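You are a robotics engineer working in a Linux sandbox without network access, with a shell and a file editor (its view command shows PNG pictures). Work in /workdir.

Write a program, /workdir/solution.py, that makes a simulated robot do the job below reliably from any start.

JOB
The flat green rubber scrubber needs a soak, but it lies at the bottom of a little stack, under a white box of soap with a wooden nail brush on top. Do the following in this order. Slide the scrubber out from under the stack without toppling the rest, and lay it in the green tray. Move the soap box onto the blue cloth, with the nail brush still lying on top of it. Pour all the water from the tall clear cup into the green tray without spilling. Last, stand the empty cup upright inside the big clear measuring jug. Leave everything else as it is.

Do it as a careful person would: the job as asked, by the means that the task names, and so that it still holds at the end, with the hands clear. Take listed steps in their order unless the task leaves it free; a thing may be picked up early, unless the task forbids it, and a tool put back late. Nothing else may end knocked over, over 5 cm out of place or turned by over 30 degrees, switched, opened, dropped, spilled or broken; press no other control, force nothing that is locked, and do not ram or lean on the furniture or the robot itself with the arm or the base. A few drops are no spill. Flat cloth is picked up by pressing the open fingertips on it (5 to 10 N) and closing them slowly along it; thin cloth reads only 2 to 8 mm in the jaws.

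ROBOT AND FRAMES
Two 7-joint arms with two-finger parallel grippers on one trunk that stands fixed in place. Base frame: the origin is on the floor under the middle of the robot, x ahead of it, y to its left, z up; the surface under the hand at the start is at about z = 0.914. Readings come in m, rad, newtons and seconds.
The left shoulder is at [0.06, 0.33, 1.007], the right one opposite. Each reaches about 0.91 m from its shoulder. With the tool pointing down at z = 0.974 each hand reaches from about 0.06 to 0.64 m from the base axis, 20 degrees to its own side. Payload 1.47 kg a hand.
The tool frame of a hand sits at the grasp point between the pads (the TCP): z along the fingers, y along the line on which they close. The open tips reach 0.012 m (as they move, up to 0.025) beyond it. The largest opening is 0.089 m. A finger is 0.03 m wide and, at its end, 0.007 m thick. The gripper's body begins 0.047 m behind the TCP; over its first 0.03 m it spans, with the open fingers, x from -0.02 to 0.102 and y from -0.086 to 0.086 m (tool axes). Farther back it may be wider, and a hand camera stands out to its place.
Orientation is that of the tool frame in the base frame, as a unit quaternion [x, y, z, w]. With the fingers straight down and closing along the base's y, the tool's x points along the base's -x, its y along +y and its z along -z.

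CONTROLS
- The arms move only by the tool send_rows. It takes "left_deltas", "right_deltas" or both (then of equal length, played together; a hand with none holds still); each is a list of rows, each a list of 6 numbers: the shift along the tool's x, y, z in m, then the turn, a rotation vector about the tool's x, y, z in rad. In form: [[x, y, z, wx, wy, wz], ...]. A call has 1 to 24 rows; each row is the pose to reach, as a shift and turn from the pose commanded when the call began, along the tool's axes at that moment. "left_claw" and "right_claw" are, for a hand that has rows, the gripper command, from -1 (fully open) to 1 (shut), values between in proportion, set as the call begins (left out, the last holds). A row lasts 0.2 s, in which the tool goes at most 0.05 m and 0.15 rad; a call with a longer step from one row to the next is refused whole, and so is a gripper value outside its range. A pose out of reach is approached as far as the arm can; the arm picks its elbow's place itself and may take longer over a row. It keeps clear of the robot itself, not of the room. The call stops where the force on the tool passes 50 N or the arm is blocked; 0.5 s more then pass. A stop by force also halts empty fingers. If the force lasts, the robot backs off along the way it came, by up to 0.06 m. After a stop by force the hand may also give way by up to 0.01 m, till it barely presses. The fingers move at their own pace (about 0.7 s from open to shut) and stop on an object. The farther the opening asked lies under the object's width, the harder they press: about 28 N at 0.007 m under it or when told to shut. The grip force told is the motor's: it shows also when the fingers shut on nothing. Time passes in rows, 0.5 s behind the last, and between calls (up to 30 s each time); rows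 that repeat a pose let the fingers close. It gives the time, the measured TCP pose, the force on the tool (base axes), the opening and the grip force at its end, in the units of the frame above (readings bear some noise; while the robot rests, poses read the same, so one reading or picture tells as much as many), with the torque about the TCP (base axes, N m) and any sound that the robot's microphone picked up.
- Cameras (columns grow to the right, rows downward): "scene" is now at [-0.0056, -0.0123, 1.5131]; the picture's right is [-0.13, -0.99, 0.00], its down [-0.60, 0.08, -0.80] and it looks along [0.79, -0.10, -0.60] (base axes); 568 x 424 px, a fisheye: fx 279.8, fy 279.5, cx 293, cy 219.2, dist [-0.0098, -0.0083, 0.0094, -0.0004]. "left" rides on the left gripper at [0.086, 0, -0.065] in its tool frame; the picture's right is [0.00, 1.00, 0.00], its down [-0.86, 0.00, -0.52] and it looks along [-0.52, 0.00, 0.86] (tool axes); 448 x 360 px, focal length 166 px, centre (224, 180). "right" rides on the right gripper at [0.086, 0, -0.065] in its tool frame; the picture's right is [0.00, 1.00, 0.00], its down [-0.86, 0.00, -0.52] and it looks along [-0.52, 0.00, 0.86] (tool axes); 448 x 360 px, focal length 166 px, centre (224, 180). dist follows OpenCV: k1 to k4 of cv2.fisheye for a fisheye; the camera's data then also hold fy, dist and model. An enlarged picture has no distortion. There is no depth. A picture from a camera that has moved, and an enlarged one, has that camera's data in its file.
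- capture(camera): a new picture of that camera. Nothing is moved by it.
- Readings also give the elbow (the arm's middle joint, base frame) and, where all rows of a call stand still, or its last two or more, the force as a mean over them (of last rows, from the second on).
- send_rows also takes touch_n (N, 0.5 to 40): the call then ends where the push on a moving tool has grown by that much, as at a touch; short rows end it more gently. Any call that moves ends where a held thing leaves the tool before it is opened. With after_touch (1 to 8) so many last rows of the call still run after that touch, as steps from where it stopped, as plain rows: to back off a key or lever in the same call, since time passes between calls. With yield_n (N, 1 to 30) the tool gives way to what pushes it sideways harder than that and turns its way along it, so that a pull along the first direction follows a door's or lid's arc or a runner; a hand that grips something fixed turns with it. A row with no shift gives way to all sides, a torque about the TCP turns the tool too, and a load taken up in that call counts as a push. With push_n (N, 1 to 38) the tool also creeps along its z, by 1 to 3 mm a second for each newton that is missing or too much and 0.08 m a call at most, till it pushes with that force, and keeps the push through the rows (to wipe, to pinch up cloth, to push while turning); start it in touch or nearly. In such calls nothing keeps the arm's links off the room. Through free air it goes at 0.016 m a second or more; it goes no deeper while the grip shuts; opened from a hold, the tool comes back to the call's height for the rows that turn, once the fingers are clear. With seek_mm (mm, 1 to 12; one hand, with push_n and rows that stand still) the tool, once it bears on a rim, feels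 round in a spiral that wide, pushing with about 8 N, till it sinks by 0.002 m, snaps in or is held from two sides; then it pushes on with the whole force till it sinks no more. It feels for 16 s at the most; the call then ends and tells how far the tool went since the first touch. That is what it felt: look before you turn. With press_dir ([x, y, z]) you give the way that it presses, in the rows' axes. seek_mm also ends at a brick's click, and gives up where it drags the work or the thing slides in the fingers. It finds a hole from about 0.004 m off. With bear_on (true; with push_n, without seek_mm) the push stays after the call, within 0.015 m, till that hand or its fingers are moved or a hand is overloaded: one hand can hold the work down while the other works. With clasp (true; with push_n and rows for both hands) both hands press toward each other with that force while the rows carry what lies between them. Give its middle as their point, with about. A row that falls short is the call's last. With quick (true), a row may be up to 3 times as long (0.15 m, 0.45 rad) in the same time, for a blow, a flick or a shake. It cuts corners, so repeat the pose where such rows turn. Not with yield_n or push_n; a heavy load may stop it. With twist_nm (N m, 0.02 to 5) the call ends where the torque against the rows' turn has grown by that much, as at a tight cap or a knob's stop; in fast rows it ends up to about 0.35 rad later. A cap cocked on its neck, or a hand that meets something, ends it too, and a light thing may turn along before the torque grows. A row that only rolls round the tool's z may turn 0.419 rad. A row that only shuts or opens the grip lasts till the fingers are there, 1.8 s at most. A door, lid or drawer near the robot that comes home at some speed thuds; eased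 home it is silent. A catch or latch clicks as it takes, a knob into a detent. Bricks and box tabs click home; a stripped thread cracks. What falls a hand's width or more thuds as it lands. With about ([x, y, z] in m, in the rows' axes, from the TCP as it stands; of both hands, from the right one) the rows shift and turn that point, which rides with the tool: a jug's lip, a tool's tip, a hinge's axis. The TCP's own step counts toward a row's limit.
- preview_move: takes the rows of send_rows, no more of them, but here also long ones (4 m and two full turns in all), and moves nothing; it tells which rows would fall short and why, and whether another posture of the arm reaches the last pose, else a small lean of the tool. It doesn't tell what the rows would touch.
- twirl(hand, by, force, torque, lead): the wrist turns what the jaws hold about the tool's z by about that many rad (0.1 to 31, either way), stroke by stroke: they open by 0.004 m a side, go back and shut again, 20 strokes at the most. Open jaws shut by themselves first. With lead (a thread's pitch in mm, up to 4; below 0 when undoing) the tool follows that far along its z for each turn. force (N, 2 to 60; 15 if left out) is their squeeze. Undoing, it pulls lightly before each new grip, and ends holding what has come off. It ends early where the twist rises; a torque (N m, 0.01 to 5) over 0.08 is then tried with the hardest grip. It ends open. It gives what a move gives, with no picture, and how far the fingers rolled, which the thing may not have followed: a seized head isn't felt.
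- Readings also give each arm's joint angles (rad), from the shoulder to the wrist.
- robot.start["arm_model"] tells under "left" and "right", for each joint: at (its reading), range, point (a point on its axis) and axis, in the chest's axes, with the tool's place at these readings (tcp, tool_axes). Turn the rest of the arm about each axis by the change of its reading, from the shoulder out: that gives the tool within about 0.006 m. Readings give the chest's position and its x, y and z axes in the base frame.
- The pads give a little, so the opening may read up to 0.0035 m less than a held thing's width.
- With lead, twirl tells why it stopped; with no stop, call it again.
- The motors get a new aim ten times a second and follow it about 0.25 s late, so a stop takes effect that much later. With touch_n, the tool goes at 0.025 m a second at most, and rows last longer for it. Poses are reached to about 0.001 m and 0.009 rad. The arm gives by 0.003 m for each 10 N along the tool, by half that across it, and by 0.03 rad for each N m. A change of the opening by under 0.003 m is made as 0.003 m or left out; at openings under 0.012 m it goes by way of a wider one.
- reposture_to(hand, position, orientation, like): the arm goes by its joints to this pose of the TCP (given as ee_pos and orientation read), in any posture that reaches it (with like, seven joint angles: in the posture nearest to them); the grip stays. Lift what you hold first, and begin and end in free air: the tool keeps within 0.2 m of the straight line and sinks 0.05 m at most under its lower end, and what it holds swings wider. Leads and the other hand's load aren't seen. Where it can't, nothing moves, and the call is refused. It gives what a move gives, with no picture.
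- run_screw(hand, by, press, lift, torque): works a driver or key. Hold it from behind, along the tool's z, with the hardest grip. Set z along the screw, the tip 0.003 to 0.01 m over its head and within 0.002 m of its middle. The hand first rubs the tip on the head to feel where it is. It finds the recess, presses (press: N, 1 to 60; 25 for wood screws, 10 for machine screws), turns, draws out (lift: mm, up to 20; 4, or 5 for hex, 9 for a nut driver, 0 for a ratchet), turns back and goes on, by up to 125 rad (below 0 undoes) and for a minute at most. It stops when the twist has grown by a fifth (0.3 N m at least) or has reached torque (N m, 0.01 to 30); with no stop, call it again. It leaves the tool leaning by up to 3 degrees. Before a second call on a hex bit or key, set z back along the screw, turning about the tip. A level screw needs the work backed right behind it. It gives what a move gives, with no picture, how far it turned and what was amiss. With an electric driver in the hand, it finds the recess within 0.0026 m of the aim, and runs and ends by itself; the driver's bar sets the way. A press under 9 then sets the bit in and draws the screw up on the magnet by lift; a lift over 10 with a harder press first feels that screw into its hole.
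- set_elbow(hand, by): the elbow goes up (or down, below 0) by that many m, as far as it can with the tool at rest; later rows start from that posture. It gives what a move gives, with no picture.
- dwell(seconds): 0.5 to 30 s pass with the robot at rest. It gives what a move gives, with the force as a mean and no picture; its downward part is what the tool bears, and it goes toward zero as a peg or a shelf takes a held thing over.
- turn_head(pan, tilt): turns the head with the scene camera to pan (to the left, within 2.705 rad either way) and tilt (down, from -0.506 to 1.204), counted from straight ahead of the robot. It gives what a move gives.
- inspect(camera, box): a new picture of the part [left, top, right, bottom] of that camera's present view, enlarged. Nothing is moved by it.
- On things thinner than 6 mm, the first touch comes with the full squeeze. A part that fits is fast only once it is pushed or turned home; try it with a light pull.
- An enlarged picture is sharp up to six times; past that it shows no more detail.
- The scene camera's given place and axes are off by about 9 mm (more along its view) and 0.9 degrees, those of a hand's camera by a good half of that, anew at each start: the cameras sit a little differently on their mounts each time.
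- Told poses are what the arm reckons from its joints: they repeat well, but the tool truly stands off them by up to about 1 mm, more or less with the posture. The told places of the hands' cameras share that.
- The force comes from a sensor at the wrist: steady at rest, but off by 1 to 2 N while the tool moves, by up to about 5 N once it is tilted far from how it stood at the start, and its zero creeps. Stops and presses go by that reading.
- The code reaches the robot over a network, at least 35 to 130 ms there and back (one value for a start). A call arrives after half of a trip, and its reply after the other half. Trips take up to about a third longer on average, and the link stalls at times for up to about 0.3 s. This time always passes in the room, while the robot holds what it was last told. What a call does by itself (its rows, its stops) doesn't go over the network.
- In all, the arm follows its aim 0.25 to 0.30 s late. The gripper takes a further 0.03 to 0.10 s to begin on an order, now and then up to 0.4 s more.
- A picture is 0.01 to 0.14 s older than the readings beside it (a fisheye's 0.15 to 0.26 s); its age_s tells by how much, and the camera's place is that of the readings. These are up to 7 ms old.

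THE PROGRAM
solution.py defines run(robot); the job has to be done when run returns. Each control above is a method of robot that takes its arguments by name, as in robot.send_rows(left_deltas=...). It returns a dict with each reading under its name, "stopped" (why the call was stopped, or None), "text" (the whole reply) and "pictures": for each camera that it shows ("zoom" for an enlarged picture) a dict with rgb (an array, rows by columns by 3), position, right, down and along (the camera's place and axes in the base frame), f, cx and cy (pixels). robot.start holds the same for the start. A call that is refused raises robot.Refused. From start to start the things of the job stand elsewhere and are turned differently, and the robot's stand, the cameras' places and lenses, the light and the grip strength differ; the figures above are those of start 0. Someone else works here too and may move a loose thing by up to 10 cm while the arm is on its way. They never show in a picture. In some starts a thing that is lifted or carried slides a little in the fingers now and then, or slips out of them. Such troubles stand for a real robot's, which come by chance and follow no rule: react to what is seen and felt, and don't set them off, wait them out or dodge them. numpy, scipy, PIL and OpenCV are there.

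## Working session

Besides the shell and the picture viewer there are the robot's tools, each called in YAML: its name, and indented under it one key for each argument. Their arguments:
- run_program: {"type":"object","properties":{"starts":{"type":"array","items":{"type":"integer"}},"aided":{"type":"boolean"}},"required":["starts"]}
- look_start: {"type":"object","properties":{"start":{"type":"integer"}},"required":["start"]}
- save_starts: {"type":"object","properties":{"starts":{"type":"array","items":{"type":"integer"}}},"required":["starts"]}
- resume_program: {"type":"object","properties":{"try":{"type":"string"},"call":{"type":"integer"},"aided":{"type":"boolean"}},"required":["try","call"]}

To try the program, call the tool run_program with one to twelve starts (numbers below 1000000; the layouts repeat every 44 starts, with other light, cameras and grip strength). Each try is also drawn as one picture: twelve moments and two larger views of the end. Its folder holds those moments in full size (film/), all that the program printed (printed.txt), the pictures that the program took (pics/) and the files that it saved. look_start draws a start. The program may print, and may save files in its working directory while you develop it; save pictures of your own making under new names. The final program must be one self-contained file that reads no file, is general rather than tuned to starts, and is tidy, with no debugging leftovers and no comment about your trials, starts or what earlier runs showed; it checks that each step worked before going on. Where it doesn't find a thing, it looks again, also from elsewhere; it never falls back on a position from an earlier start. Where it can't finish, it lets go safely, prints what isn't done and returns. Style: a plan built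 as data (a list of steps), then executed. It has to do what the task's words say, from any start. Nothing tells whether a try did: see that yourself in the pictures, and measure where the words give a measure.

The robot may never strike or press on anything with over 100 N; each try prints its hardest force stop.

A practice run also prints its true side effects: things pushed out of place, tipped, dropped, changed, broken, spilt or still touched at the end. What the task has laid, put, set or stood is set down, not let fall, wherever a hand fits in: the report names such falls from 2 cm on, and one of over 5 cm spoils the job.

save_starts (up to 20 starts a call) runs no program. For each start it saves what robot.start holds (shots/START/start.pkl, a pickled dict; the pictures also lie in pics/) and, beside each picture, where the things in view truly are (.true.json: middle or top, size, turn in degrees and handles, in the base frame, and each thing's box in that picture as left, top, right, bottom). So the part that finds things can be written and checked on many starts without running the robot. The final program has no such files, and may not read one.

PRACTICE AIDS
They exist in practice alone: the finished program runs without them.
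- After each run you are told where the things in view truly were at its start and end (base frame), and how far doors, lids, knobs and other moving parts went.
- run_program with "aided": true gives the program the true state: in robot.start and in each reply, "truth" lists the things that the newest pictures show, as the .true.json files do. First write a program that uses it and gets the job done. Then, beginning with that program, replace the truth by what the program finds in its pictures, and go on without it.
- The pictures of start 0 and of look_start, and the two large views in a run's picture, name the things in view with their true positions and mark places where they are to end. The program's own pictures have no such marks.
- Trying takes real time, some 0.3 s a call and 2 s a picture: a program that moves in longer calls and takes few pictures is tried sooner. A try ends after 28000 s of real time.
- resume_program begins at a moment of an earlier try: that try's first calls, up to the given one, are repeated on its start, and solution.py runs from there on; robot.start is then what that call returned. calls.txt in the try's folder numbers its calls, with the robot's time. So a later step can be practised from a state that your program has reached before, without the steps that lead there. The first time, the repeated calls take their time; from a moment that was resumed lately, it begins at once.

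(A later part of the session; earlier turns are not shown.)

```bash
cd /workdir; ls; ls dev runs; wc -l dev/p*.py; cat dev/p0_head.py dev/p1_camera.py
```

```text
dev
pics
runs
shots
solution.py
start0
tmp
dev:
arm.py
base.py
c1.py
c2.py
c3.py
c4.py
c5.py
c6.py
c7.py
c8.py
c9.py
cam.py
data.py
fake.py
kin.py
mont.py
old_fit_box.txt
p0_head.py
p1_camera.py
p2_find.py
p3_arm.py
p4_rig.py
summ.py
t1.py
t2.py
t3.py
t4.py
t5.py
t6.py
x1.py
x2.py
x3.py
x4.py
x5.py
x6.py
x7.py

runs:
002_start0
003_start0
004_start0
005_start0
006_start0
007_start0
008_start0
009_start0
009_start1
009_start13
009_start14
009_start16
009_start17
009_start18
009_start2
009_start3
009_start4
009_start8
009_start9
   53 dev/p0_head.py
  192 dev/p1_camera.py
  238 dev/p2_find.py
  118 dev/p3_arm.py
  289 dev/p4_rig.py
  890 total
"""Soak the scrubber: slide it out of the stack into the tray, move the soap box onto the cloth,
pour the cup into the tray and stand the cup in the jug."""
import copy
import itertools
from dataclasses import dataclass, field, replace

import cv2
import numpy as np
from scipy.spatial.distance import cdist
from scipy.spatial.transform import Rotation as Rot

COUNTER = 0.914
UP = np.array([0.0, 0.0, 1.0])
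HANDS = {"left": 1, "right": -1}
WIDEST = 0.089


class Trouble(Exception):
    """A step did not go as planned and may be tried again."""


class Unsafe(Exception):
    """The job cannot go on."""


def unit(vector):
    return np.asarray(vector, float) / np.linalg.norm(vector)


def turn_z(degrees):
    c, s = np.cos(np.radians(degrees)), np.sin(np.radians(degrees))
    return np.array([[c, -s, 0], [s, c, 0], [0, 0, 1.0]])


def tool(heading, pitch):
    """Tool axes with the fingers pitched down from a compass heading and the camera on their upper side."""
    c, s = np.cos(np.radians(pitch)), np.sin(np.radians(pitch))
    return turn_z(heading) @ np.array([[s, 0, c], [0, -1, 0], [c, 0, -s]])


def at_height(point, z):
    return np.array([point[0], point[1], z])


def apart(a, b):
    """The level distance between two points."""
    return float(np.hypot(a[0] - b[0], a[1] - b[1]))


def wrap(degrees, period=360):
    return (degrees + period / 2) % period - period / 2


class View:
    """A pinhole picture with its camera; mount is a correction of the camera's turn and place."""

    def __init__(self, camera, picture, mount=np.zeros(6)):
        self.camera = camera
        self.picture = picture
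        self.rgb = np.asarray(picture["rgb"], np.float32)
        self.height, self.width = self.rgb.shape[:2]
        self.centre = np.array([picture["cx"], picture["cy"]]) - 0.5
        self.focal = picture["f"]
        self.free = np.ones((self.height, self.width), np.float32)
        self.maps = {}
        self.correct(mount)

    def correct(self, mount):
        told = np.array([self.picture[axis] for axis in ("right", "down", "along")], float)
        self.axes = Rot.from_rotvec(mount[:3]).as_matrix() @ told
        self.eye = np.array(self.picture["position"]) + mount[3:] @ told

    def depth(self, points):
        return (np.asarray(points) - self.eye) @ self.axes[2]

    def project(self, points):
        local = (np.asarray(points) - self.eye) @ self.axes.T
        return self.centre + self.focal * local[..., :2] / np.maximum(local[..., 2:], 1e-3)

    def rays(self, pixels):
        return (np.asarray(pixels) - self.centre) / self.focal @ self.axes[:2] + self.axes[2]

    def ground(self, pixels, z=COUNTER):
        """Where the rays through these pixels meet the height z."""
        rays = self.rays(pixels)
        return self.eye + rays * ((z - self.eye[2]) / np.minimum(rays[..., 2:], -1e-3))

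    def sample(self, image, pixels):
        """The image at these pixels (an array of rows by columns by 2); zero outside it."""
        pixels = np.clip(pixels, -1e4, 1e4).astype(np.float32)
        return cv2.remap(image, pixels[..., 0], pixels[..., 1], cv2.INTER_LINEAR)

    def hide(self, middles, radii):
        """Marks what lies behind these balls as not seen."""
        rays = self.rays(np.dstack(np.meshgrid(np.arange(1.5, self.width, 4), np.arange(1.5, self.height, 4))))
        offsets = middles - self.eye
        tangents = np.sum(offsets ** 2, 1) - radii ** 2
        ahead = rays @ offsets[tangents > 0].T / np.linalg.norm(rays, axis=2, keepdims=True)
        clear = cv2.erode((ahead < np.sqrt(tangents[tangents > 0])).all(2).astype(np.float32), np.ones((3, 3)))
        self.free *= cv2.resize(clear, (self.width, self.height), interpolation=cv2.INTER_NEAREST)

    def without(self, *solids):
        """The same view, but blind where these convex solids (given by their corners) stand in the way."""
        other = copy.copy(self)
        other.maps, other.free = {"chroma": self.chroma()}, self.free.copy()
        for corners in solids:
            if self.depth(corners).min() > 0.01:
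                cv2.fillConvexPoly(other.free, cv2.convexHull(self.project(corners).round().astype(np.int32)), 0)
        return other

    def chroma(self):
        """Colour as a complex number, red and blue against green, with the counter's grey at zero."""
        if "chroma" not in self.maps:
            shade = np.log(blur(self.rgb, 0.8) + 6)
            colour, grey = shade[..., 0] - shade[..., 1] + 1j * (shade[..., 2] - shade[..., 1]), 0
            for reach in (0.2, 0.1):
                near = colour[(np.abs(colour - grey) < reach) & (shade[..., 1] > 4.3)]
                if len(near) > 500:
                    grey = complex(np.median(near.real), np.median(near.imag))
            self.maps["chroma"] = colour - grey
        return self.maps["chroma"]

    def coloured(self, hue, hue_span, saturation):
        """How fully each pixel has this colour, from 0 to 1."""
        if hue not in self.maps:
            colour = self.chroma() * np.exp(-1j * np.radians(hue))
            stray = np.abs(colour.imag) / (0.02 + np.abs(colour.real) * np.tan(np.radians(hue_span)))
            self.maps[hue] = (np.clip(colour.real / saturation, 0, 1) * np.clip(3 - 2.5 * stray, 0, 1)).astype(np.float32)
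        return self.maps[hue]

    def speckle(self):
        """The local contrast, that of the bare counter, and the pixels that are grey enough to be the counter."""
        if "speckle" not in self.maps:
            grey = self.rgb.mean(2)
            plain = (np.abs(blur(self.chroma().real, 1.5) + 1j * blur(self.chroma().imag, 1.5)) < 0.09) & (blur(grey, 2) > 60)
            plain = cv2.erode(plain.astype(np.float32), np.ones((5, 5))) * self.free
            contrast = blur(np.abs(blur(grey, 0.8) - blur(grey, 2.0)), 2.5) + 0.2
            self.maps["speckle"] = contrast, np.percentile(contrast[plain > 0], 60) if plain.any() else 1.0, plain
        return self.maps["speckle"]

    def veil(self):
        """Two layers: how much of the speckle is lost (0 to 1) where that can be told, and where it can."""
        if "veil" not in self.maps:
            contrast, usual, plain = self.speckle()
            self.maps["veil"] = np.dstack([np.clip(np.log(usual / contrast) / 0.8, 0, 1) * plain, plain]).astype(np.float32)
        return self.maps["veil"]

    def slopes(self):
        """The brightness gradient, scaled by the local contrast so that faint and strong edges count alike."""
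        if "slopes" not in self.maps:
            grey = blur(self.rgb.mean(2), 1.0)
            slopes = np.dstack([np.gradient(grey, axis=1), np.gradient(grey, axis=0)])
            size = blur(np.linalg.norm(slopes, axis=2), 3) + 0.3
            self.maps["slopes"] = (slopes * (self.free / size)[..., None]).astype(np.float32)
        return self.maps["slopes"]


def blur(image, sigma):
    return cv2.GaussianBlur(image, (0, 0), sigma)


def grid(x_range, y_range, step, z=COUNTER):
    x, y = np.meshgrid(np.arange(*x_range, step), np.arange(*y_range, step), indexing="ij")
    return np.dstack([x, y, np.full_like(x, z)])


def counter_grain(view, plan, step):
    """The speckle of the bare counter as seen from straight above, and where the view shows it."""
    pixels = view.project(plan)
    coarseness = max(0.3, 0.4 * step * view.focal / view.depth(view.ground([view.width / 2, view.height / 2])))
    rgb = view.sample(blur(view.rgb, coarseness), pixels)
    grey = rgb.mean(2)
    tint = blur(rgb, 1.5) / (np.median(view.rgb.reshape(-1, 3), 0) + 1)
    bare = (view.sample(view.free, pixels) > 0.99) & (blur(grey, 2) > 45) & (np.ptp(tint, axis=2) < 0.15 * tint.mean(2))
    shade = np.log(grey + 10)
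    return blur(shade, 0.7) - blur(shade, 4), bare


def speckle_matches(views, reach):
    """Pixels at which two views show the same patch of the counter, looked for within this reach."""
    step, half = 0.0015, 16
    plan = grid((0.26, 0.8), (-0.75, 0.75), step)
    grains = [counter_grain(view, plan, step) for view in views]
    margin = int(reach / step)
    rim = half + margin
    matches = []
    for (a, (grain_a, bare_a)), (b, (grain_b, bare_b)) in itertools.combinations(zip(views, grains), 2):
        if np.allclose(a.eye, b.eye, atol=0.01):
            continue
        common = cv2.blur((bare_a & bare_b).astype(np.float32), (2 * half + 1,) * 2) > 0.98
        first, second = [], []
        for i, j in np.argwhere(common[rim:-rim:half, rim:-rim:half]) * half + rim:
            score = cv2.matchTemplate(grain_b[i - rim:i + rim + 1, j - rim:j + rim + 1],
                                      grain_a[i - half:i + half + 1, j - half:j + half + 1], cv2.TM_CCOEFF_NORMED)
            u, v = np.unravel_index(score.argmax(), score.shape)
            if score[u, v] > 0.55 and 0 < min(u, v) and max(u, v) < 2 * margin:
                shift = [u - margin + vertex(*score[u - 1:u + 2, v]), v - margin + vertex(*score[u, v - 1:v + 2]), 0]
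                first.append(plan[i, j])
                second.append(plan[i, j] + step * np.array(shift))
        if len(first) >= 4:
            matches.append((a, b, a.project(first), b.project(second)))
    return matches


def vertex(before, peak, after):
    return 0.5 * (before - after) / min(before - 2 * peak + after, -1e-9)


def ground_slope(view, pixels):
    """Where these pixels lie on the counter, and how that changes with the view's correction."""
    points = view.ground(pixels)
    rays = points - view.eye
    moves = np.concatenate([np.cross(rays[:, None], view.axes), np.broadcast_to(view.axes, (len(rays), 3, 3))], 1)
    moves = moves - rays[:, None] * moves[..., 2:] / rays[:, None, 2:]
    return points[:, :2].ravel(), moves[..., :2].transpose(0, 2, 1).reshape(-1, 6)


def calibrate(views):
    """The camera corrections that make all views agree on the counter's speckle, and the misfit that is left.

    Each view from a hand gets a small correction of its own as well, for the play of the arm."""
    cameras = sorted({view.camera for view in views})
    spread = np.array([[0.01] * 3 + [0.007] * 3] * len(cameras)
                      + [[1e-4] * 6 if view.camera == "scene" else [0.0015] * 3 + [0.0005] * 3 for view in views])
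    blocks = {view: [cameras.index(view.camera), len(cameras) + i] for i, view in enumerate(views)}
    guess, gaps = np.zeros_like(spread), []
    for reach, scales in ((0.035, np.geomspace(0.02, 0.001, 8)), (0.006, np.geomspace(0.001, 0.0003, 5))):
        matches = speckle_matches(views, reach)
        for scale in scales:
            normal, pull, gaps = np.diag(spread.ravel() ** -2), guess.ravel() / spread.ravel() ** 2, []
            for a, b, in_a, in_b in matches:
                (at_a, slope_a), (at_b, slope_b) = ground_slope(a, in_a), ground_slope(b, in_b)
                slope = np.zeros((len(at_a), len(guess), 6))
                slope[:, blocks[a]] += slope_a[:, None]
                slope[:, blocks[b]] -= slope_b[:, None]
                slope, gap = slope.reshape(len(at_a), -1), at_a - at_b
                weighted = slope.T / (4 * (scale ** 2 + gap ** 2))
                normal, pull = normal + weighted @ slope, pull + weighted @ gap
                gaps.extend(np.abs(gap))
            guess -= np.linalg.solve(normal, pull).reshape(guess.shape)
            for view in views:
                view.correct(guess[blocks[view]].sum(0))
    return dict(zip(cameras, guess)), np.median(gaps) if len(gaps) > 200 else np.inf
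```

```bash
cd /workdir; cat dev/p2_find.py
```

```text
class Prism:
    """An upright coloured thing: its outline (anticlockwise), the heights of the coloured part and its colour."""

    def __init__(self, corners, low, high, hue, hue_span, saturation, period):
        ring = np.vstack([corners, corners[:1]])
        along = np.r_[0, np.cumsum(np.linalg.norm(np.diff(ring, axis=0), axis=1))]
        spots = np.linspace(0, along[-1], 96, endpoint=False)
        self.outline = np.interp(spots, along, ring[:, 0]) + 1j * np.interp(spots, along, ring[:, 1])
        self.normals = -1j * (np.roll(self.outline, -1) - np.roll(self.outline, 1))
        self.normals /= np.abs(self.normals)
        self.low, self.high, self.period = low, high, period
        self.colour = (hue, hue_span, saturation)


@dataclass(frozen=True)
class Vessel:
    """A clear round thing that widens from its foot to its rim."""
    foot: float
    rim: float
    height: float

    def radius(self, z):
        return self.foot + (self.rim - self.foot) * z / self.height


def rounded(length, width, radius):
    """A rectangle with round corners whose length lies along y."""
    angles = np.radians(np.arange(0, 360, 15) + 7.5)
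    way = np.column_stack([np.cos(angles), np.sin(angles)])
    return np.sign(way) * [width / 2 - radius, length / 2 - radius] + radius * way


SCRUBBER = Prism(np.array([(48.5, -1.4), (44.8, 4.7), (40, 8.4), (-32.2, 40.1), (-35.5, 40.4), (-38.8, 38), (-43.1, 24.8),
                           (-47.5, 9.5), (-48.8, -2.5), (-47.1, -14.6), (-42.7, -23.3), (-33.3, -32.1), (-21.3, -37.5),
                           (-7, -40.4), (7.2, -38.6), (21.4, -33.2), (32.4, -25.5), (41.8, -16.8), (47.2, -8)]) / 1000,
                 0.002, 0.012, 233, 9, 0.7, 360)
BRUSH = Prism(rounded(0.095, 0.036, 0.012), 0.019, 0.031, 304, 12, 0.36, 180)
BOX = Prism(rounded(0.092, 0.062, 0.003), 0.0, 0.034, 0, 0, 1, 180)
TRAY = Prism(rounded(0.2, 0.15, 0.014), 0.004, 0.04, 193, 18, 0.14, 180)
CLOTH = Prism(rounded(0.265, 0.265, 0.004), 0.002, 0.004, 126, 12, 0.5, 90)
CUP = Vessel(0.027, 0.0364, 0.145)
JUG = Vessel(0.05, 0.0597, 0.145)


def lift(flat, z):
    """Points in space from level places given as complex numbers."""
    return np.stack(np.broadcast_arrays(flat.real, flat.imag, z), -1)


def placed(poses, flat):
    return (poses[:, :1] + 1j * poses[:, 1:2]) + flat * np.exp(1j * np.radians(poses[:, 2:3]))


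def around(pose, spans, steps):
    axes = [middle + step * np.arange(-round(span / step), round(span / step) + 1) for middle, span, step in zip(pose, spans, steps)]
    return np.stack(np.meshgrid(*axes, indexing="ij"), -1).reshape(-1, len(pose))


def scores_of(score, poses):
    return np.concatenate([score(poses[i:i + 4000]) for i in range(0, len(poses), 4000)])


def best_near(score, pose, spans, steps):
    poses = around(pose, spans, steps)
    return poses[scores_of(score, poses).argmax()]


def peaks(poses, scores, spacing, count):
    """The best poses that lie at least this far apart."""
    found = []
    for _ in range(count):
        found.append(poses[scores.argmax()])
        scores = np.where(np.linalg.norm(poses[:, :2] - found[-1][:2], axis=1) < spacing, -np.inf, scores)
    return found


def colour_edge(views, shape, poses, base, gap):
    """How much of the outline has the colour inside and not outside, and how much of it is in view (both per view)."""
    outline = placed(poses, shape.outline)
    normals = shape.normals * np.exp(1j * np.radians(poses[:, 2:3]))
    found, seen = 0, 0
    for view in views:
        facing = (normals.conj() * (complex(*view.eye[:2]) - outline)).real > 0
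        z = base + np.where(facing, shape.low, shape.high)
        inner, outer = (view.project(lift(outline + side * gap * normals, z)) for side in (-1, 1))
        free, colour = view.sample(view.free, inner) * view.sample(view.free, outer), view.coloured(*shape.colour)
        found = found + (free * (view.sample(colour, inner) - view.sample(colour, outer))).mean(1)
        seen = seen + free.mean(1)
    return found, seen


def fit_prism(views, shape, guess, base, span=0.02, turn=180):
    """The pose (x, y, degrees) near the guess that suits the pictures best, and how well (0 to 1)."""
    size = np.abs(shape.outline).max()

    def search(pose, span, turn, step):
        poses = around(pose, (span, span, turn), (step, step, np.degrees(step / size)))
        return poses, scores_of(lambda part: colour_edge(views, shape, part, base, max(step, 0.0012))[0], poses)

    poses, scores = search(guess, span, min(turn, shape.period / 2), size / 10)
    fits = []
    while len(fits) < 3 and scores.max() > -np.inf:
        pose = poses[scores.argmax()]
        scores[np.abs(wrap(poses[:, 2] - pose[2], shape.period)) < 20] = -np.inf
        for reach, step in ((size / 10, 0.002), (0.002, 0.0005)):
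            near, near_scores = search(pose, reach, np.degrees(1.5 * reach / size), step)
            pose = near[near_scores.argmax()]
        fits.append(pose)
    found, seen = colour_edge(views, shape, np.array(fits), base, max(0.003, size / 20))
    best = found.argmax()
    return fits[best], float(found[best] / max(seen[best], 0.3))


def search_prism(views, shape, base, places):
    """Fits the shape at the places that show the most of its colour."""
    inside = np.concatenate([np.abs(shape.outline).min() * part * np.exp(2j * np.pi * np.arange(8) / 8) for part in (0.45, 0.9)])

    def filled(poses):
        points = lift(placed(poses, inside), base + shape.high)
        shown = [(view.sample(view.coloured(*shape.colour) * view.free, view.project(points)).mean(1),
                  view.sample(view.free, view.project(points)).mean(1)) for view in views]
        colour, seen = np.sum(shown, 0)
        return colour / (seen + 0.2)

    size = np.abs(shape.outline).max()
    fits = [fit_prism(views, shape, guess, base, 0.6 * size) for guess in peaks(places, scores_of(filled, places), 1.5 * size, 3)]
    return max(fits, key=lambda fit: fit[1])


def edge_strength(view, points):
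    """The strength of a steady edge along short curves; points are poses by curves by samples by 3."""
    pixels = view.project(points)
    along = np.gradient(pixels, axis=2)
    across = np.stack([-along[..., 1], along[..., 0]], -1) / (np.linalg.norm(along, axis=-1, keepdims=True) + 1e-6)
    slopes = view.sample(view.slopes(), pixels.reshape(len(pixels), -1, 2)).reshape(pixels.shape)
    return np.abs(np.sum(slopes * across, -1).mean(2))


def veil_score(views, vessel, poses):
    """How much duller the counter's speckle is through both walls of the vessel than beside it."""
    heights = np.linspace(0.08, 0.92, 8)[:, None] * vessel.height
    radii = vessel.radius(heights)
    middle = (poses[:, 0] + 1j * poses[:, 1])[:, None, None]
    sums = np.zeros((4, 2, len(poses)))
    for view in views:
        offset = complex(*view.eye[:2]) - middle
        toward = offset / np.abs(offset)
        slant = np.clip(np.abs(offset[:, 0, 0]) / (view.eye[2] - COUNTER) / 0.2 - 1.5, 0, 1)
        edge = np.arccos(np.clip(vessel.radius(view.eye[2] - COUNTER) / np.abs(offset), 0, 1))
        parts = [(radii * np.exp(1j * edge * np.linspace(-0.72, 0.72, 7)), heights),
                 ((radii + [0.005, 0.012]) * np.exp(1j * edge), heights), ((radii + [0.005, 0.012]) * np.exp(-1j * edge), heights),
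                 ((vessel.foot + np.array([[0.005], [0.012]])) * np.exp(1j * edge * np.linspace(-0.8, 0.8, 5)), 0.0)]
        for total, (flat, z) in zip(sums, parts):
            pixels = view.project(lift(middle + toward * flat, COUNTER + z)).reshape(len(poses), -1, 2)
            total += slant * view.sample(view.veil(), pixels).mean(1).T
    body = sums[0, 0] / (sums[0, 1] + 0.1)
    beside = (sums[1:, 0] + 0.05 * body) / (sums[1:, 1] + 0.1)
    return body - 0.5 * (beside.mean(0) + beside.max(0))


def vessel_edges(views, vessel, poses):
    """How clearly the pictures show the vessel's rim, sides and foot."""
    middle = (poses[:, 0] + 1j * poses[:, 1])[:, None, None]
    heights = np.linspace(0, vessel.height, 36).reshape(3, 12)
    strengths = []
    for view in views:
        offset = complex(*view.eye[:2]) - middle
        toward = offset / np.abs(offset)
        edge = np.arccos(np.clip(vessel.radius(view.eye[2] - COUNTER) / np.abs(offset), 0, 1))
        curves = [(vessel.rim * np.exp(2j * np.pi * np.arange(120).reshape(10, 12) / 120) + 0 * middle, vessel.height),
                  (vessel.foot * toward * np.exp(1j * np.linspace(-1.4, 1.4, 36).reshape(3, 12)), 0.003)]
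        curves += [(vessel.radius(heights) * toward * np.exp(1j * side * edge), heights) for side in (-1, 1)]
        points = np.concatenate([lift(middle + flat, COUNTER + z) for flat, z in curves], 1)
        strengths.append(edge_strength(view, points).mean(1))
    return np.mean(strengths, 0)


def fit_vessel(views, vessel, guess, span=0.018):
    """The place near the guess that suits the pictures best, and how well (about 0.6 and more where it stands)."""
    axis = lift(np.full((1, 5), complex(*guess[:2])), COUNTER + np.linspace(0, vessel.height, 5))
    views = [view for view in views if view.sample(view.free, view.project(axis)).mean() > 0.5]
    if not views:
        return np.array([*guess[:2], 0]), 0.0

    def score(poses):
        return vessel_edges(views, vessel, poses) + 0.3 * veil_score(views, vessel, poses)

    pose = best_near(score, [*guess[:2], 0], (span, span, 0), (0.0012, 0.0012, 1))
    pose = best_near(score, pose, (0.0012, 0.0012, 0), (0.0004, 0.0004, 1))
    return pose, float(vessel_edges(views, vessel, pose[None])[0] + veil_score(views, vessel, pose[None])[0]) / 2


def search_vessel(views, vessel, places):
    """Fits the vessel at the places where the speckle is dullest."""
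    scores = scores_of(lambda poses: veil_score(views, vessel, poses), places)
    return max((fit_vessel(views, vessel, guess) for guess in peaks(places, scores, 0.04, 4)), key=lambda fit: fit[1])


def solid(shape, pose, base, grow=0.0):
    """The corners of a shape that stands at this pose."""
    outline = placed(np.array([pose]), shape.outline + grow * shape.normals)[0]
    return np.vstack([lift(outline, base - grow), lift(outline, base + shape.high + grow)])


def handle_bearing(views, jug):
    """The direction, in degrees, in which the handle stands off the jug."""
    strap = np.array([(0.072, 0.128), (0.082, 0.13), (0.092, 0.124), (0.098, 0.11), (0.097, 0.09), (0.093, 0.07)])
    poses = around([*jug[:2], 0], (0, 0, 180), (1, 1, 4))
    rings = np.exp(1j * np.radians(np.arange(0, 360, 15)))
    body = np.vstack([lift(complex(*jug[:2]) + (JUG.radius(z) + 0.003) * rings, COUNTER + z) for z in (0, JUG.height)])
    total = 0
    for view in views:
        view = view.without(body)

        def veil(across):
            shown = view.sample(view.veil(), view.project(lift(placed(poses, strap[:, 0] + 1j * across), COUNTER + strap[:, 1])))
            return shown[..., 0].sum(1) / (shown[..., 1].sum(1) + 2)

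        total += (veil(-0.005) + veil(0.005)) / 2 - np.maximum(veil(-0.024), veil(0.024))
    return poses[total.argmax(), 2]


FLOOR_PLAN = ((0.2, 0.95), (-0.85, 0.85), 0.002)


def bare_counter(views):
    """Where views from different places agree on the speckle, so that nothing opaque lies there."""
    grains = [counter_grain(view, grid(*FLOOR_PLAN), FLOOR_PLAN[2]) for view in views]
    grains = [(np.tanh(grain / 0.03), bare) for grain, bare in grains]
    agreed, votes = 0, 0.2
    for (a, (grain_a, bare_a)), (b, (grain_b, bare_b)) in itertools.combinations(zip(views, grains), 2):
        if np.linalg.norm(a.eye - b.eye) > 0.1:
            match = blur(grain_a * grain_b, 4) / np.sqrt(blur(grain_a ** 2, 4) * blur(grain_b ** 2, 4) + 1e-4)
            agreed, votes = agreed + np.maximum(match, 0) ** 2 * (bare_a & bare_b), votes + (bare_a & bare_b)
    bare = cv2.morphologyEx((agreed / votes > 0.17).astype(np.uint8), cv2.MORPH_OPEN, np.ones((7, 7)))
    return cv2.morphologyEx(bare, cv2.MORPH_CLOSE, np.ones((11, 11)))
```

```bash
cd /workdir; cat dev/p3_arm.py dev/p4_rig.py
```

```text
def skew(a):
    return np.array([[0, -a[2], a[1]], [a[2], 0, -a[0]], [-a[1], a[0], 0.0]])


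def chain(link, start, end, radius, count):
    return [(link, *np.add(start, np.subtract(end, start) * t), radius) for t in np.linspace(0, 1, count)]


# Balls that cover the links of an arm that points straight up: link, place from the shoulder, radius.
LINK_BALLS = np.array(
    chain(1, (0, -0.03, 0), (0, 0.03, 0), 0.075, 2) + chain(1, (0, 0, 0.08), (0, 0, 0.22), 0.065, 3)
    + chain(2, (0.053, -0.035, 0.293), (0.053, 0.035, 0.293), 0.06, 2)
    + chain(3, (0.01, 0, 0.35), (-0.025, 0, 0.41), 0.06, 2) + chain(3, (-0.025, 0, 0.47), (-0.025, 0, 0.58), 0.052, 3)
    + chain(4, (-0.025, -0.03, 0.636), (-0.025, 0.03, 0.636), 0.05, 2)
    + chain(5, (-0.101, 0, 0.63), (-0.101, 0, 0.72), 0.045, 3) + chain(5, (-0.06, 0, 0.636), (-0.06, 0, 0.67), 0.045, 2))


def tip_reach(opening):
    """How far the fingertips stand out beyond the TCP."""
    return np.sqrt(0.055 ** 2 - (opening / 2 - 0.0082) ** 2) - 0.030


def hand_balls(opening):
    """Balls that cover a gripper with its camera, in the tool frame; the fingers come first."""
    y, tip = opening / 2, tip_reach(opening)
    sides = (-1, 1)
    balls = [(x, s * (y + 0.0035), tip - back, 0.0035) for s in sides for x in (-0.0125, 0, 0.0125) for back in (0.003, 0.012)]
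    balls += [(x, s * (y + 0.007), tip - back, 0.007) for s in sides for x in (-0.009, 0.009) for back in (0.022, 0.034)]
    balls += [(x, s * (y + 0.01), tip - 0.046, 0.009) for s in sides for x in (-0.007, 0.007)]
    for s in sides:
        balls += [(0, s * (y + 0.024), tip - 0.063, 0.011), (0, s * (0.046 + 0.68 * y), 1.4 * tip - 0.09, 0.011),
                  (0, s * (0.04 + 0.45 * y), 0.7 * tip - 0.093, 0.011), (0, s * 0.026, -0.08, 0.029), (0, s * 0.02, -0.113, 0.035)]
        balls += [(x, s * out, -0.059, 0.012) for x in (-0.012, 0.012) for out in (0.012, 0.041)]
    balls += [(0, 0, -0.155, 0.05), (-0.04, 0, -0.105, 0.026), (0.094, 0, -0.085, 0.022), (0.06, 0, -0.115, 0.011)]
    return np.array(balls)


FINGER_BALLS, SEEN_BALLS, HAND_BALLS = 24, 42, 46


class Arm:
    """Kinematics of one arm, for many postures at once."""

    def __init__(self, model, chest):
        self.ref = np.array(model["at"])
        self.low, self.high = np.array(model["range"]).T
        self.points = np.array(model["point"]) + chest
        self.axes = np.array([unit(a) for a in model["axis"]])
        self.cross = np.array([skew(a) for a in self.axes])
        self.tcp = np.array(model["tcp"]) + chest
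        self.tool = Rot.from_matrix(np.array(model["tool_axes"]).T).as_matrix()
        self.shoulder = self.points[0]
        turn, shift = self.links(np.zeros((1, 7)))
        self.ball_link = LINK_BALLS[:, 0].astype(int)
        upright = LINK_BALLS[:, 1:4] + self.shoulder - shift[0, self.ball_link]
        self.ball_place = np.einsum("bji,bj->bi", turn[0, self.ball_link], upright)

    def links(self, q):
        turn, shift = np.tile(np.eye(3), (len(q), 1, 1)), np.zeros((len(q), 3))
        turns, shifts = [], []
        for i, k in enumerate(self.cross):
            angle = (q[:, i] - self.ref[i])[:, None, None]
            after = turn @ (np.eye(3) + np.sin(angle) * k + (1 - np.cos(angle)) * (k @ k))
            turn, shift = after, shift + (turn - after) @ self.points[i]
            turns.append(turn)
            shifts.append(shift)
        return np.stack(turns, 1), np.stack(shifts, 1)

    def pose(self, q):
        turn, shift = self.links(q)
        return turn[:, 6] @ self.tcp + shift[:, 6], turn[:, 6] @ self.tool

    def track(self, q, pos, rot, rounds=2):
        """The postures that the least joint motion from q gives at these poses, and by how much they miss."""
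        for left in range(rounds, -1, -1):
            turn, shift = self.links(q)
            at = turn[:, 6] @ self.tcp + shift[:, 6]
            error = np.hstack([pos - at, Rot.from_matrix(rot @ (turn[:, 6] @ self.tool).transpose(0, 2, 1)).as_rotvec()])
            if not left:
                return q, np.linalg.norm(error * [1, 1, 1, 0.2, 0.2, 0.2], axis=1)
            axes = np.einsum("njab,jb->nja", turn, self.axes)
            points = np.einsum("njab,jb->nja", turn, self.points) + shift
            jac = np.concatenate([np.cross(axes, at[:, None] - points), axes], 2)
            step = (jac @ np.linalg.solve(jac.transpose(0, 2, 1) @ jac + 1e-4 * np.eye(6), error[..., None]))[..., 0]
            q = np.clip(q + step / np.maximum(1, np.abs(step).max(1, keepdims=True) / 0.5), self.low, self.high)

    def balls(self, q, opening):
        """Middles and radii of the balls that cover the hand and then the links."""
        turn, shift = self.links(q)
        hand = hand_balls(opening)
        on_hand = np.einsum("nab,kb->nka", turn[:, 6], hand[:, :3] @ self.tool.T + self.tcp) + shift[:, 6, None]
        on_links = np.einsum("nkab,kb->nka", turn[:, self.ball_link], self.ball_place) + shift[:, self.ball_link]
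        return np.concatenate([on_hand, on_links], 1), np.r_[hand[:, 3], LINK_BALLS[:, 4]]

    def glide(self, q, pos, rot, step=0.025):
        """Yields the postures on the straight way from the postures q to these poses, and by how much they miss."""
        start, start_rot = self.pose(q)
        turn = Rot.from_matrix(rot @ start_rot.transpose(0, 2, 1)).as_rotvec()
        count = int(max(np.linalg.norm(pos - start, axis=1).max(), np.linalg.norm(turn, axis=1).max() / 6) / step) + 1
        for part in np.arange(1, count + 1) / count:
            q, miss = self.track(q, start + part * (pos - start), Rot.from_rotvec(part * turn).as_matrix() @ start_rot)
            yield q, miss

    def reach(self, q, pos, rot):
        for q, _ in self.glide(q, pos, rot, 0.04):
            pass
        return self.track(q, pos, rot, 4)[0]

    def swivels(self, q, angles):
        """Postures with the tool where q has it and the elbow swung to the sides."""
        pos, rot = self.pose(q[None])
        postures = np.tile(q, (len(angles), 1))
        for _ in range(20):
            postures[:, 0] += np.array(angles) / 10
            postures = self.track(postures, pos, rot)[0]
        return postures


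HIGH = COUNTER + 0.26
HEAD = {"pan": 0.0, "tilt": 0.85}
HAND_CAMERA = np.array([0.086, 0, -0.065])


def home(hand):
    return np.array([0.45, 0.3 * HANDS[hand], 1.22]), tool(0, 60)


def between(start, end, parts):
    turn = Rot.from_matrix(end[1] @ start[1].T).as_rotvec()
    return [(start[0] + part * (end[0] - start[0]), Rot.from_rotvec(part * turn).as_matrix() @ start[1]) for part in parts]


def row_count(start, end, pace):
    """The rows that a move needs at this pace, in metres a row; a turn may go three times as fast, in radians."""
    angle = Rot.from_matrix(end[1] @ start[1].T).magnitude()
    return int(max(np.linalg.norm(end[0] - start[0]), angle / 3) / pace) + 1


class Rig:
    """The robot's controls in terms of the base frame."""

    def __init__(self, robot):
        self.robot = robot
        self.readings = dict(robot.start)
        self.arms = {hand: Arm(robot.start["arm_model"][hand], np.array(robot.start["chest position"])) for hand in HANDS}
        self.aims = {hand: self.pose(hand) for hand in HANDS}
        self.mounts = {camera: np.zeros(6) for camera in ("scene", *HANDS)}
        self.rested = False
        self.head_picture = None
        self.homes = {}
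        for hand, arm in self.arms.items():
            pos, rot = home(hand)
            self.homes[hand] = arm.reach(np.array([[0, -0.62, 0, 2.07, 0, 1.18, 0]]), pos[None], rot[None])[0]

    def call(self, control, **arguments):
        try:
            reply = getattr(self.robot, control)(**arguments)
        except self.robot.Refused as refusal:
            raise Trouble(f"{control} was refused: {refusal}") from None
        self.readings.update(reply)
        self.rested = control in ("dwell", "capture", "inspect")
        return reply

    def pose(self, hand):
        return np.array(self.readings[f"{hand}_ee_pos"]), Rot.from_quat(self.readings[f"{hand}_orientation"]).as_matrix()

    def joints(self, hand):
        return np.array(self.readings[f"{hand}_joint angles"])

    def width(self, hand):
        return self.readings[f"{hand}_grip_width"]

    def balls(self, hand):
        middles, radii = self.arms[hand].balls(self.joints(hand)[None], self.width(hand))
        return middles[0], radii

    def weight(self, hand):
        return -self.call("dwell", seconds=1.0)[f"{hand}_force"][2]

    def follow(self, hand, poses, touch=None):
        """Plays the poses as rows. Tells whether a touch ended them; any other stop is a trouble."""
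        for first in range(0, len(poses), 24):
            (origin, axes), part = self.aims[hand], poses[first:first + 24]
            rows = [np.r_[(pos - origin) @ axes, Rot.from_matrix(axes.T @ rot).as_rotvec()].tolist() for pos, rot in part]
            stopped = self.call("send_rows", **{f"{hand}_deltas": rows}, **({"touch_n": touch} if touch else {}))["stopped"]
            arrived = not stopped and np.linalg.norm(self.pose(hand)[0] - part[-1][0]) < 0.008
            self.aims[hand] = part[-1] if arrived else self.pose(hand)
            if touch and stopped and "as much as was asked" in stopped:
                return True
            if not arrived:
                raise Trouble(stopped or f"the {hand} hand fell short")
        return False

    def move(self, hand, pos, rot, pace=0.045, guard=None):
        """A straight move that starts and ends softly; with a guard it must not meet a push of that size."""
        start, end = self.aims[hand], (np.asarray(pos), rot)
        count = int(1.6 * row_count(start, end, pace)) + 1
        count = min(count, max(24, int(1.6 * row_count(start, end, 0.047)) + 1))
        if self.follow(hand, between(start, end, (1 - np.cos(np.pi * np.arange(1, count + 1) / count)) / 2), guard):
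            raise Trouble(f"the {hand} hand met something")

    def sweep(self, hand, stops):
        """Goes through poses without halting; each stop is a position, axes and a pace."""
        poses = [self.aims[hand]]
        for pos, rot, pace in stops:
            count = row_count(poses[-1], (pos, rot), pace)
            poses += between(poses[-1], (pos, rot), np.arange(1, count + 1) / count)
        self.follow(hand, poses[1:])

    def lower(self, hand, depth):
        """Goes down slowly until what is held touches; tells how far it went, or None if nothing was there."""
        pos, rot = self.aims[hand]
        count = int(depth / 0.0015) + 1
        if self.follow(hand, [(pos - UP * depth * i / count, rot) for i in range(1, count + 1)], touch=2.5):
            return pos[2] - self.pose(hand)[0][2]
        return None

    def grip(self, hand, opening):
        claw = float(np.clip(1 - 2 * opening / WIDEST, -1, 1))
        self.call("send_rows", **{f"{hand}_deltas": [[0.0] * 6], f"{hand}_claw": claw})
        self.call("dwell", seconds=0.5)
        return self.width(hand)

    def swing(self, hand, pos, rot, posture):
        """Goes by the joints to a pose in free air."""
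        stopped = self.call("reposture_to", hand=hand, position=[float(v) for v in pos],
                            orientation=Rot.from_matrix(rot).as_quat().tolist(), like=posture.tolist())["stopped"]
        self.aims[hand] = self.pose(hand) if stopped else (np.asarray(pos), rot)
        if stopped:
            raise Trouble(stopped)

    def go_home(self, hand):
        if np.abs(self.joints(hand) - self.homes[hand]).max() > 0.1:
            self.swing(hand, *home(hand), self.homes[hand])

    def face_counter(self):
        self.call("turn_head", **HEAD)
        self.call("dwell", seconds=0.5)
        self.head_picture = self.call("capture", camera="scene")["pictures"]["scene"]

    def look(self, camera, point=None, radius=0.2):
        """A view from a camera: the whole of a hand's picture, or the part within a radius of a point, enlarged."""
        if not self.rested:
            self.call("dwell", seconds=0.5)
        if point is None:
            picture = self.call("capture", camera=camera)["pictures"][camera]
        else:
            picture = self.call("inspect", camera=camera, box=self.box_around(camera, point, radius))["pictures"]["zoom"]
        view = View(camera, picture, self.mounts[camera])
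        for hand in HANDS:
            middles, radii = self.balls(hand)
            view.hide(*((middles[:SEEN_BALLS], radii[:SEEN_BALLS]) if hand == camera else (middles, radii + 0.005)))
        return view

    def box_around(self, camera, point, radius):
        picture = self.head_picture if camera == "scene" else self.robot.start["pictures"][camera]
        size = np.array(np.shape(picture["rgb"])[1::-1])
        eye, axes = np.array(picture["position"]), np.array([picture[axis] for axis in ("right", "down", "along")])
        if camera != "scene":
            then = Rot.from_quat(self.robot.start[f"{camera}_orientation"]).as_matrix()
            pos, rot = self.pose(camera)
            eye, axes = pos + rot @ HAND_CAMERA, axes @ then @ rot.T
        local = Rot.from_rotvec(self.mounts[camera][:3]).apply(axes @ (point - eye) - self.mounts[camera][3:])
        if picture.get("model") == "fisheye":
            off_axis = np.linalg.norm(local[:2]) + 1e-9
            slope, half = local[:2] / off_axis * np.arctan2(off_axis, local[2]), radius / np.linalg.norm(local) * np.ones(2)
        else:
            slope, half = local[:2] / max(local[2], 0.02), radius / max(local[2], 0.02) * size / size[1]
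        half = np.clip(half * picture["f"], size / 12, size / 2)
        middle = np.clip([picture["cx"], picture["cy"]] + picture["f"] * slope, half, size - half)
        return [int(round(v)) for v in (*(middle - half), *(middle + half))]


def over(level, points, top):
    """The distance to an upright body from the level distance to its outline."""
    above = points[..., 2] - top
    return np.hypot(np.maximum(level, 0), np.maximum(above, 0)) + np.minimum(np.maximum(level, above), 0)


@dataclass(frozen=True)
class Block:
    """An upright body with a rounded rectangle for an outline; a hollow one is only a wall."""
    pose: np.ndarray
    length: float
    width: float
    top: float
    corner: float = 0.0
    hollow: bool = False
    wanted: float = 0.02
    soft: bool = False

    def level(self, points):
        local = (points[..., 0] + 1j * points[..., 1] - complex(*self.pose[:2])) * np.exp(-1j * np.radians(self.pose[2]))
        x, y = np.abs(local.real) - self.width / 2 + self.corner, np.abs(local.imag) - self.length / 2 + self.corner
        return np.hypot(np.maximum(x, 0), np.maximum(y, 0)) + np.minimum(np.maximum(x, y), 0) - self.corner

    def distance(self, points):
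        level = self.level(points)
        return over(np.abs(level + 0.001) - 0.001 if self.hollow else level, points, self.top)


@dataclass(frozen=True)
class Balls:
    """A body covered by balls."""
    middles: np.ndarray
    radii: np.ndarray
    wanted: float = 0.03
    soft: bool = False

    def distance(self, points):
        gaps = cdist(points.reshape(-1, 3), self.middles) - self.radii
        return gaps.min(1).reshape(points.shape[:-1])


@dataclass(frozen=True)
class Clutter:
    """The low things about the counter that are no part of the job, as a map of level distances to them."""
    gaps: np.ndarray
    wanted: float = 0.015
    soft: bool = True

    def level(self, points):
        cells = ((points[..., :2] - [FLOOR_PLAN[0][0], FLOOR_PLAN[1][0]]) / FLOOR_PLAN[2]).astype(int)
        cells = np.clip(cells, 0, np.array(self.gaps.shape) - 1)
        return self.gaps[cells[..., 0], cells[..., 1]]

    def distance(self, points):
        return over(self.level(points), points, COUNTER + 0.06)


class Room:
    """The counter, the walls beside and behind it, and the robot's mast and head."""
    wanted, soft = 0.025, False

    @staticmethod
    def distance(points):
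        x, y, z = np.moveaxis(points, -1, 0)
        counter = np.hypot(np.maximum(0.22 - x, 0), np.maximum(z - COUNTER, 0)) + np.minimum(z - COUNTER, 0) * (x > 0.22)
        mast = np.hypot(x + 0.03, y) - np.where(z > 1.4, 0.11, 0.06)
        return np.minimum.reduce([counter, mast, 0.93 - x, y + 0.79])


@dataclass(frozen=True)
class Leg:
    """The end of a straight move. The load is points in the tool frame; it and the fingers may touch the bodies named."""
    pos: np.ndarray
    rot: np.ndarray
    opening: float = WIDEST
    load: np.ndarray = field(default_factory=lambda: np.zeros((0, 3)))
    touching: tuple = ()


class Planner:
    """Rehearses routes on a model of the arm and picks the one that keeps best clear of everything."""

    def __init__(self, rig):
        self.rig = rig
        self.seeds = {hand: arm.swivels(rig.homes[hand], (0, 0.3, -0.3, 0.65, -0.65)) for hand, arm in rig.arms.items()}

    def choose(self, hand, route_for, options, bodies, swing=False):
        """The best of the options, which map the arguments of route_for to a cost, and the posture to swing to first."""
        arm, now = self.rig.arms[hand], self.rig.joints(hand)
        other = next(name for name in HANDS if name != hand)
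        bodies = {"room": Room, "other arm": Balls(*self.rig.balls(other)), **bodies}
        seeds = self.seeds[hand] if swing else now[None]
        keys = [key for key in options for _ in seeds]
        routes = [route for route in (route_for(*key) for key in options) for _ in seeds]
        first = np.tile(seeds, (len(options), 1))
        least = {name: np.full(len(keys), np.inf) for name in (*bodies, "range", "stretch", "reach", "pace")}
        if swing:
            first = arm.reach(first, np.array([route[0].pos for route in routes]), np.array([route[0].rot for route in routes]))
            for part in np.linspace(0.2, 0.8, 4):
                self.measure(arm, now + part * (first - now), [route[0] for route in routes], bodies, least, np.arange(len(keys)))
        q, alive = first, np.arange(len(keys))
        for index in range(len(routes[0])):
            legs, before = [routes[i][index] for i in alive], q
            for q, miss in arm.glide(q, np.array([leg.pos for leg in legs]), np.array([leg.rot for leg in legs])):
                self.measure(arm, q, legs, bodies, least, alive)
                for name, value in (("reach", 0.002 - miss), ("pace", 0.5 - np.abs(q - before).max(1)), ("stretch", q[:, 3] - 0.55),
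                                    ("range", np.minimum(q - arm.low, arm.high - q).min(1) - 0.06)):
                    least[name][alive] = np.minimum(least[name][alive], value)
                before = q
            going = np.all([least[name][alive] > 0 for name in least if name not in bodies or not bodies[name].soft], 0)
            q, alive = q[going], alive[going]
            self.last = least, keys
            if not len(alive):
                raise Trouble(f"no clear way for the {hand} hand")
        wanted = {"range": 0.3, "stretch": 0.4, "pace": 0.25, **{name: body.wanted for name, body in bodies.items()}}
        costs = sum(np.maximum(1 - least[name][alive] / room, 0) ** 2 for name, room in wanted.items())
        costs = costs + [options[keys[i]] for i in alive] + 0.02 * np.abs(first[alive] - self.rig.homes[hand]).sum(1)
        best = alive[costs.argmin()]
        self.last = least, keys, best, costs.min(), len(alive), q[costs.argmin()]
        return keys[best], first[best]

    @staticmethod
    def measure(arm, q, legs, bodies, least, which):
        """Lowers the least clearances by those of these postures."""
        middles, radii = arm.balls(q, legs[0].opening)
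        pos, rot = arm.pose(q)
        loads = np.einsum("nab,nkb->nka", rot, np.array([leg.load for leg in legs])) + pos[:, None]
        points = np.concatenate([loads, middles], 1)
        radii = np.r_[np.zeros(loads.shape[1]), radii + 0.008 * (np.arange(len(radii)) >= HAND_BALLS)]
        for name, body in bodies.items():
            skip = loads.shape[1] + FINGER_BALLS if name in legs[0].touching else 0
            least[name][which] = np.minimum(least[name][which], (body.distance(points[:, skip:]) - radii[skip:]).min(1))
```

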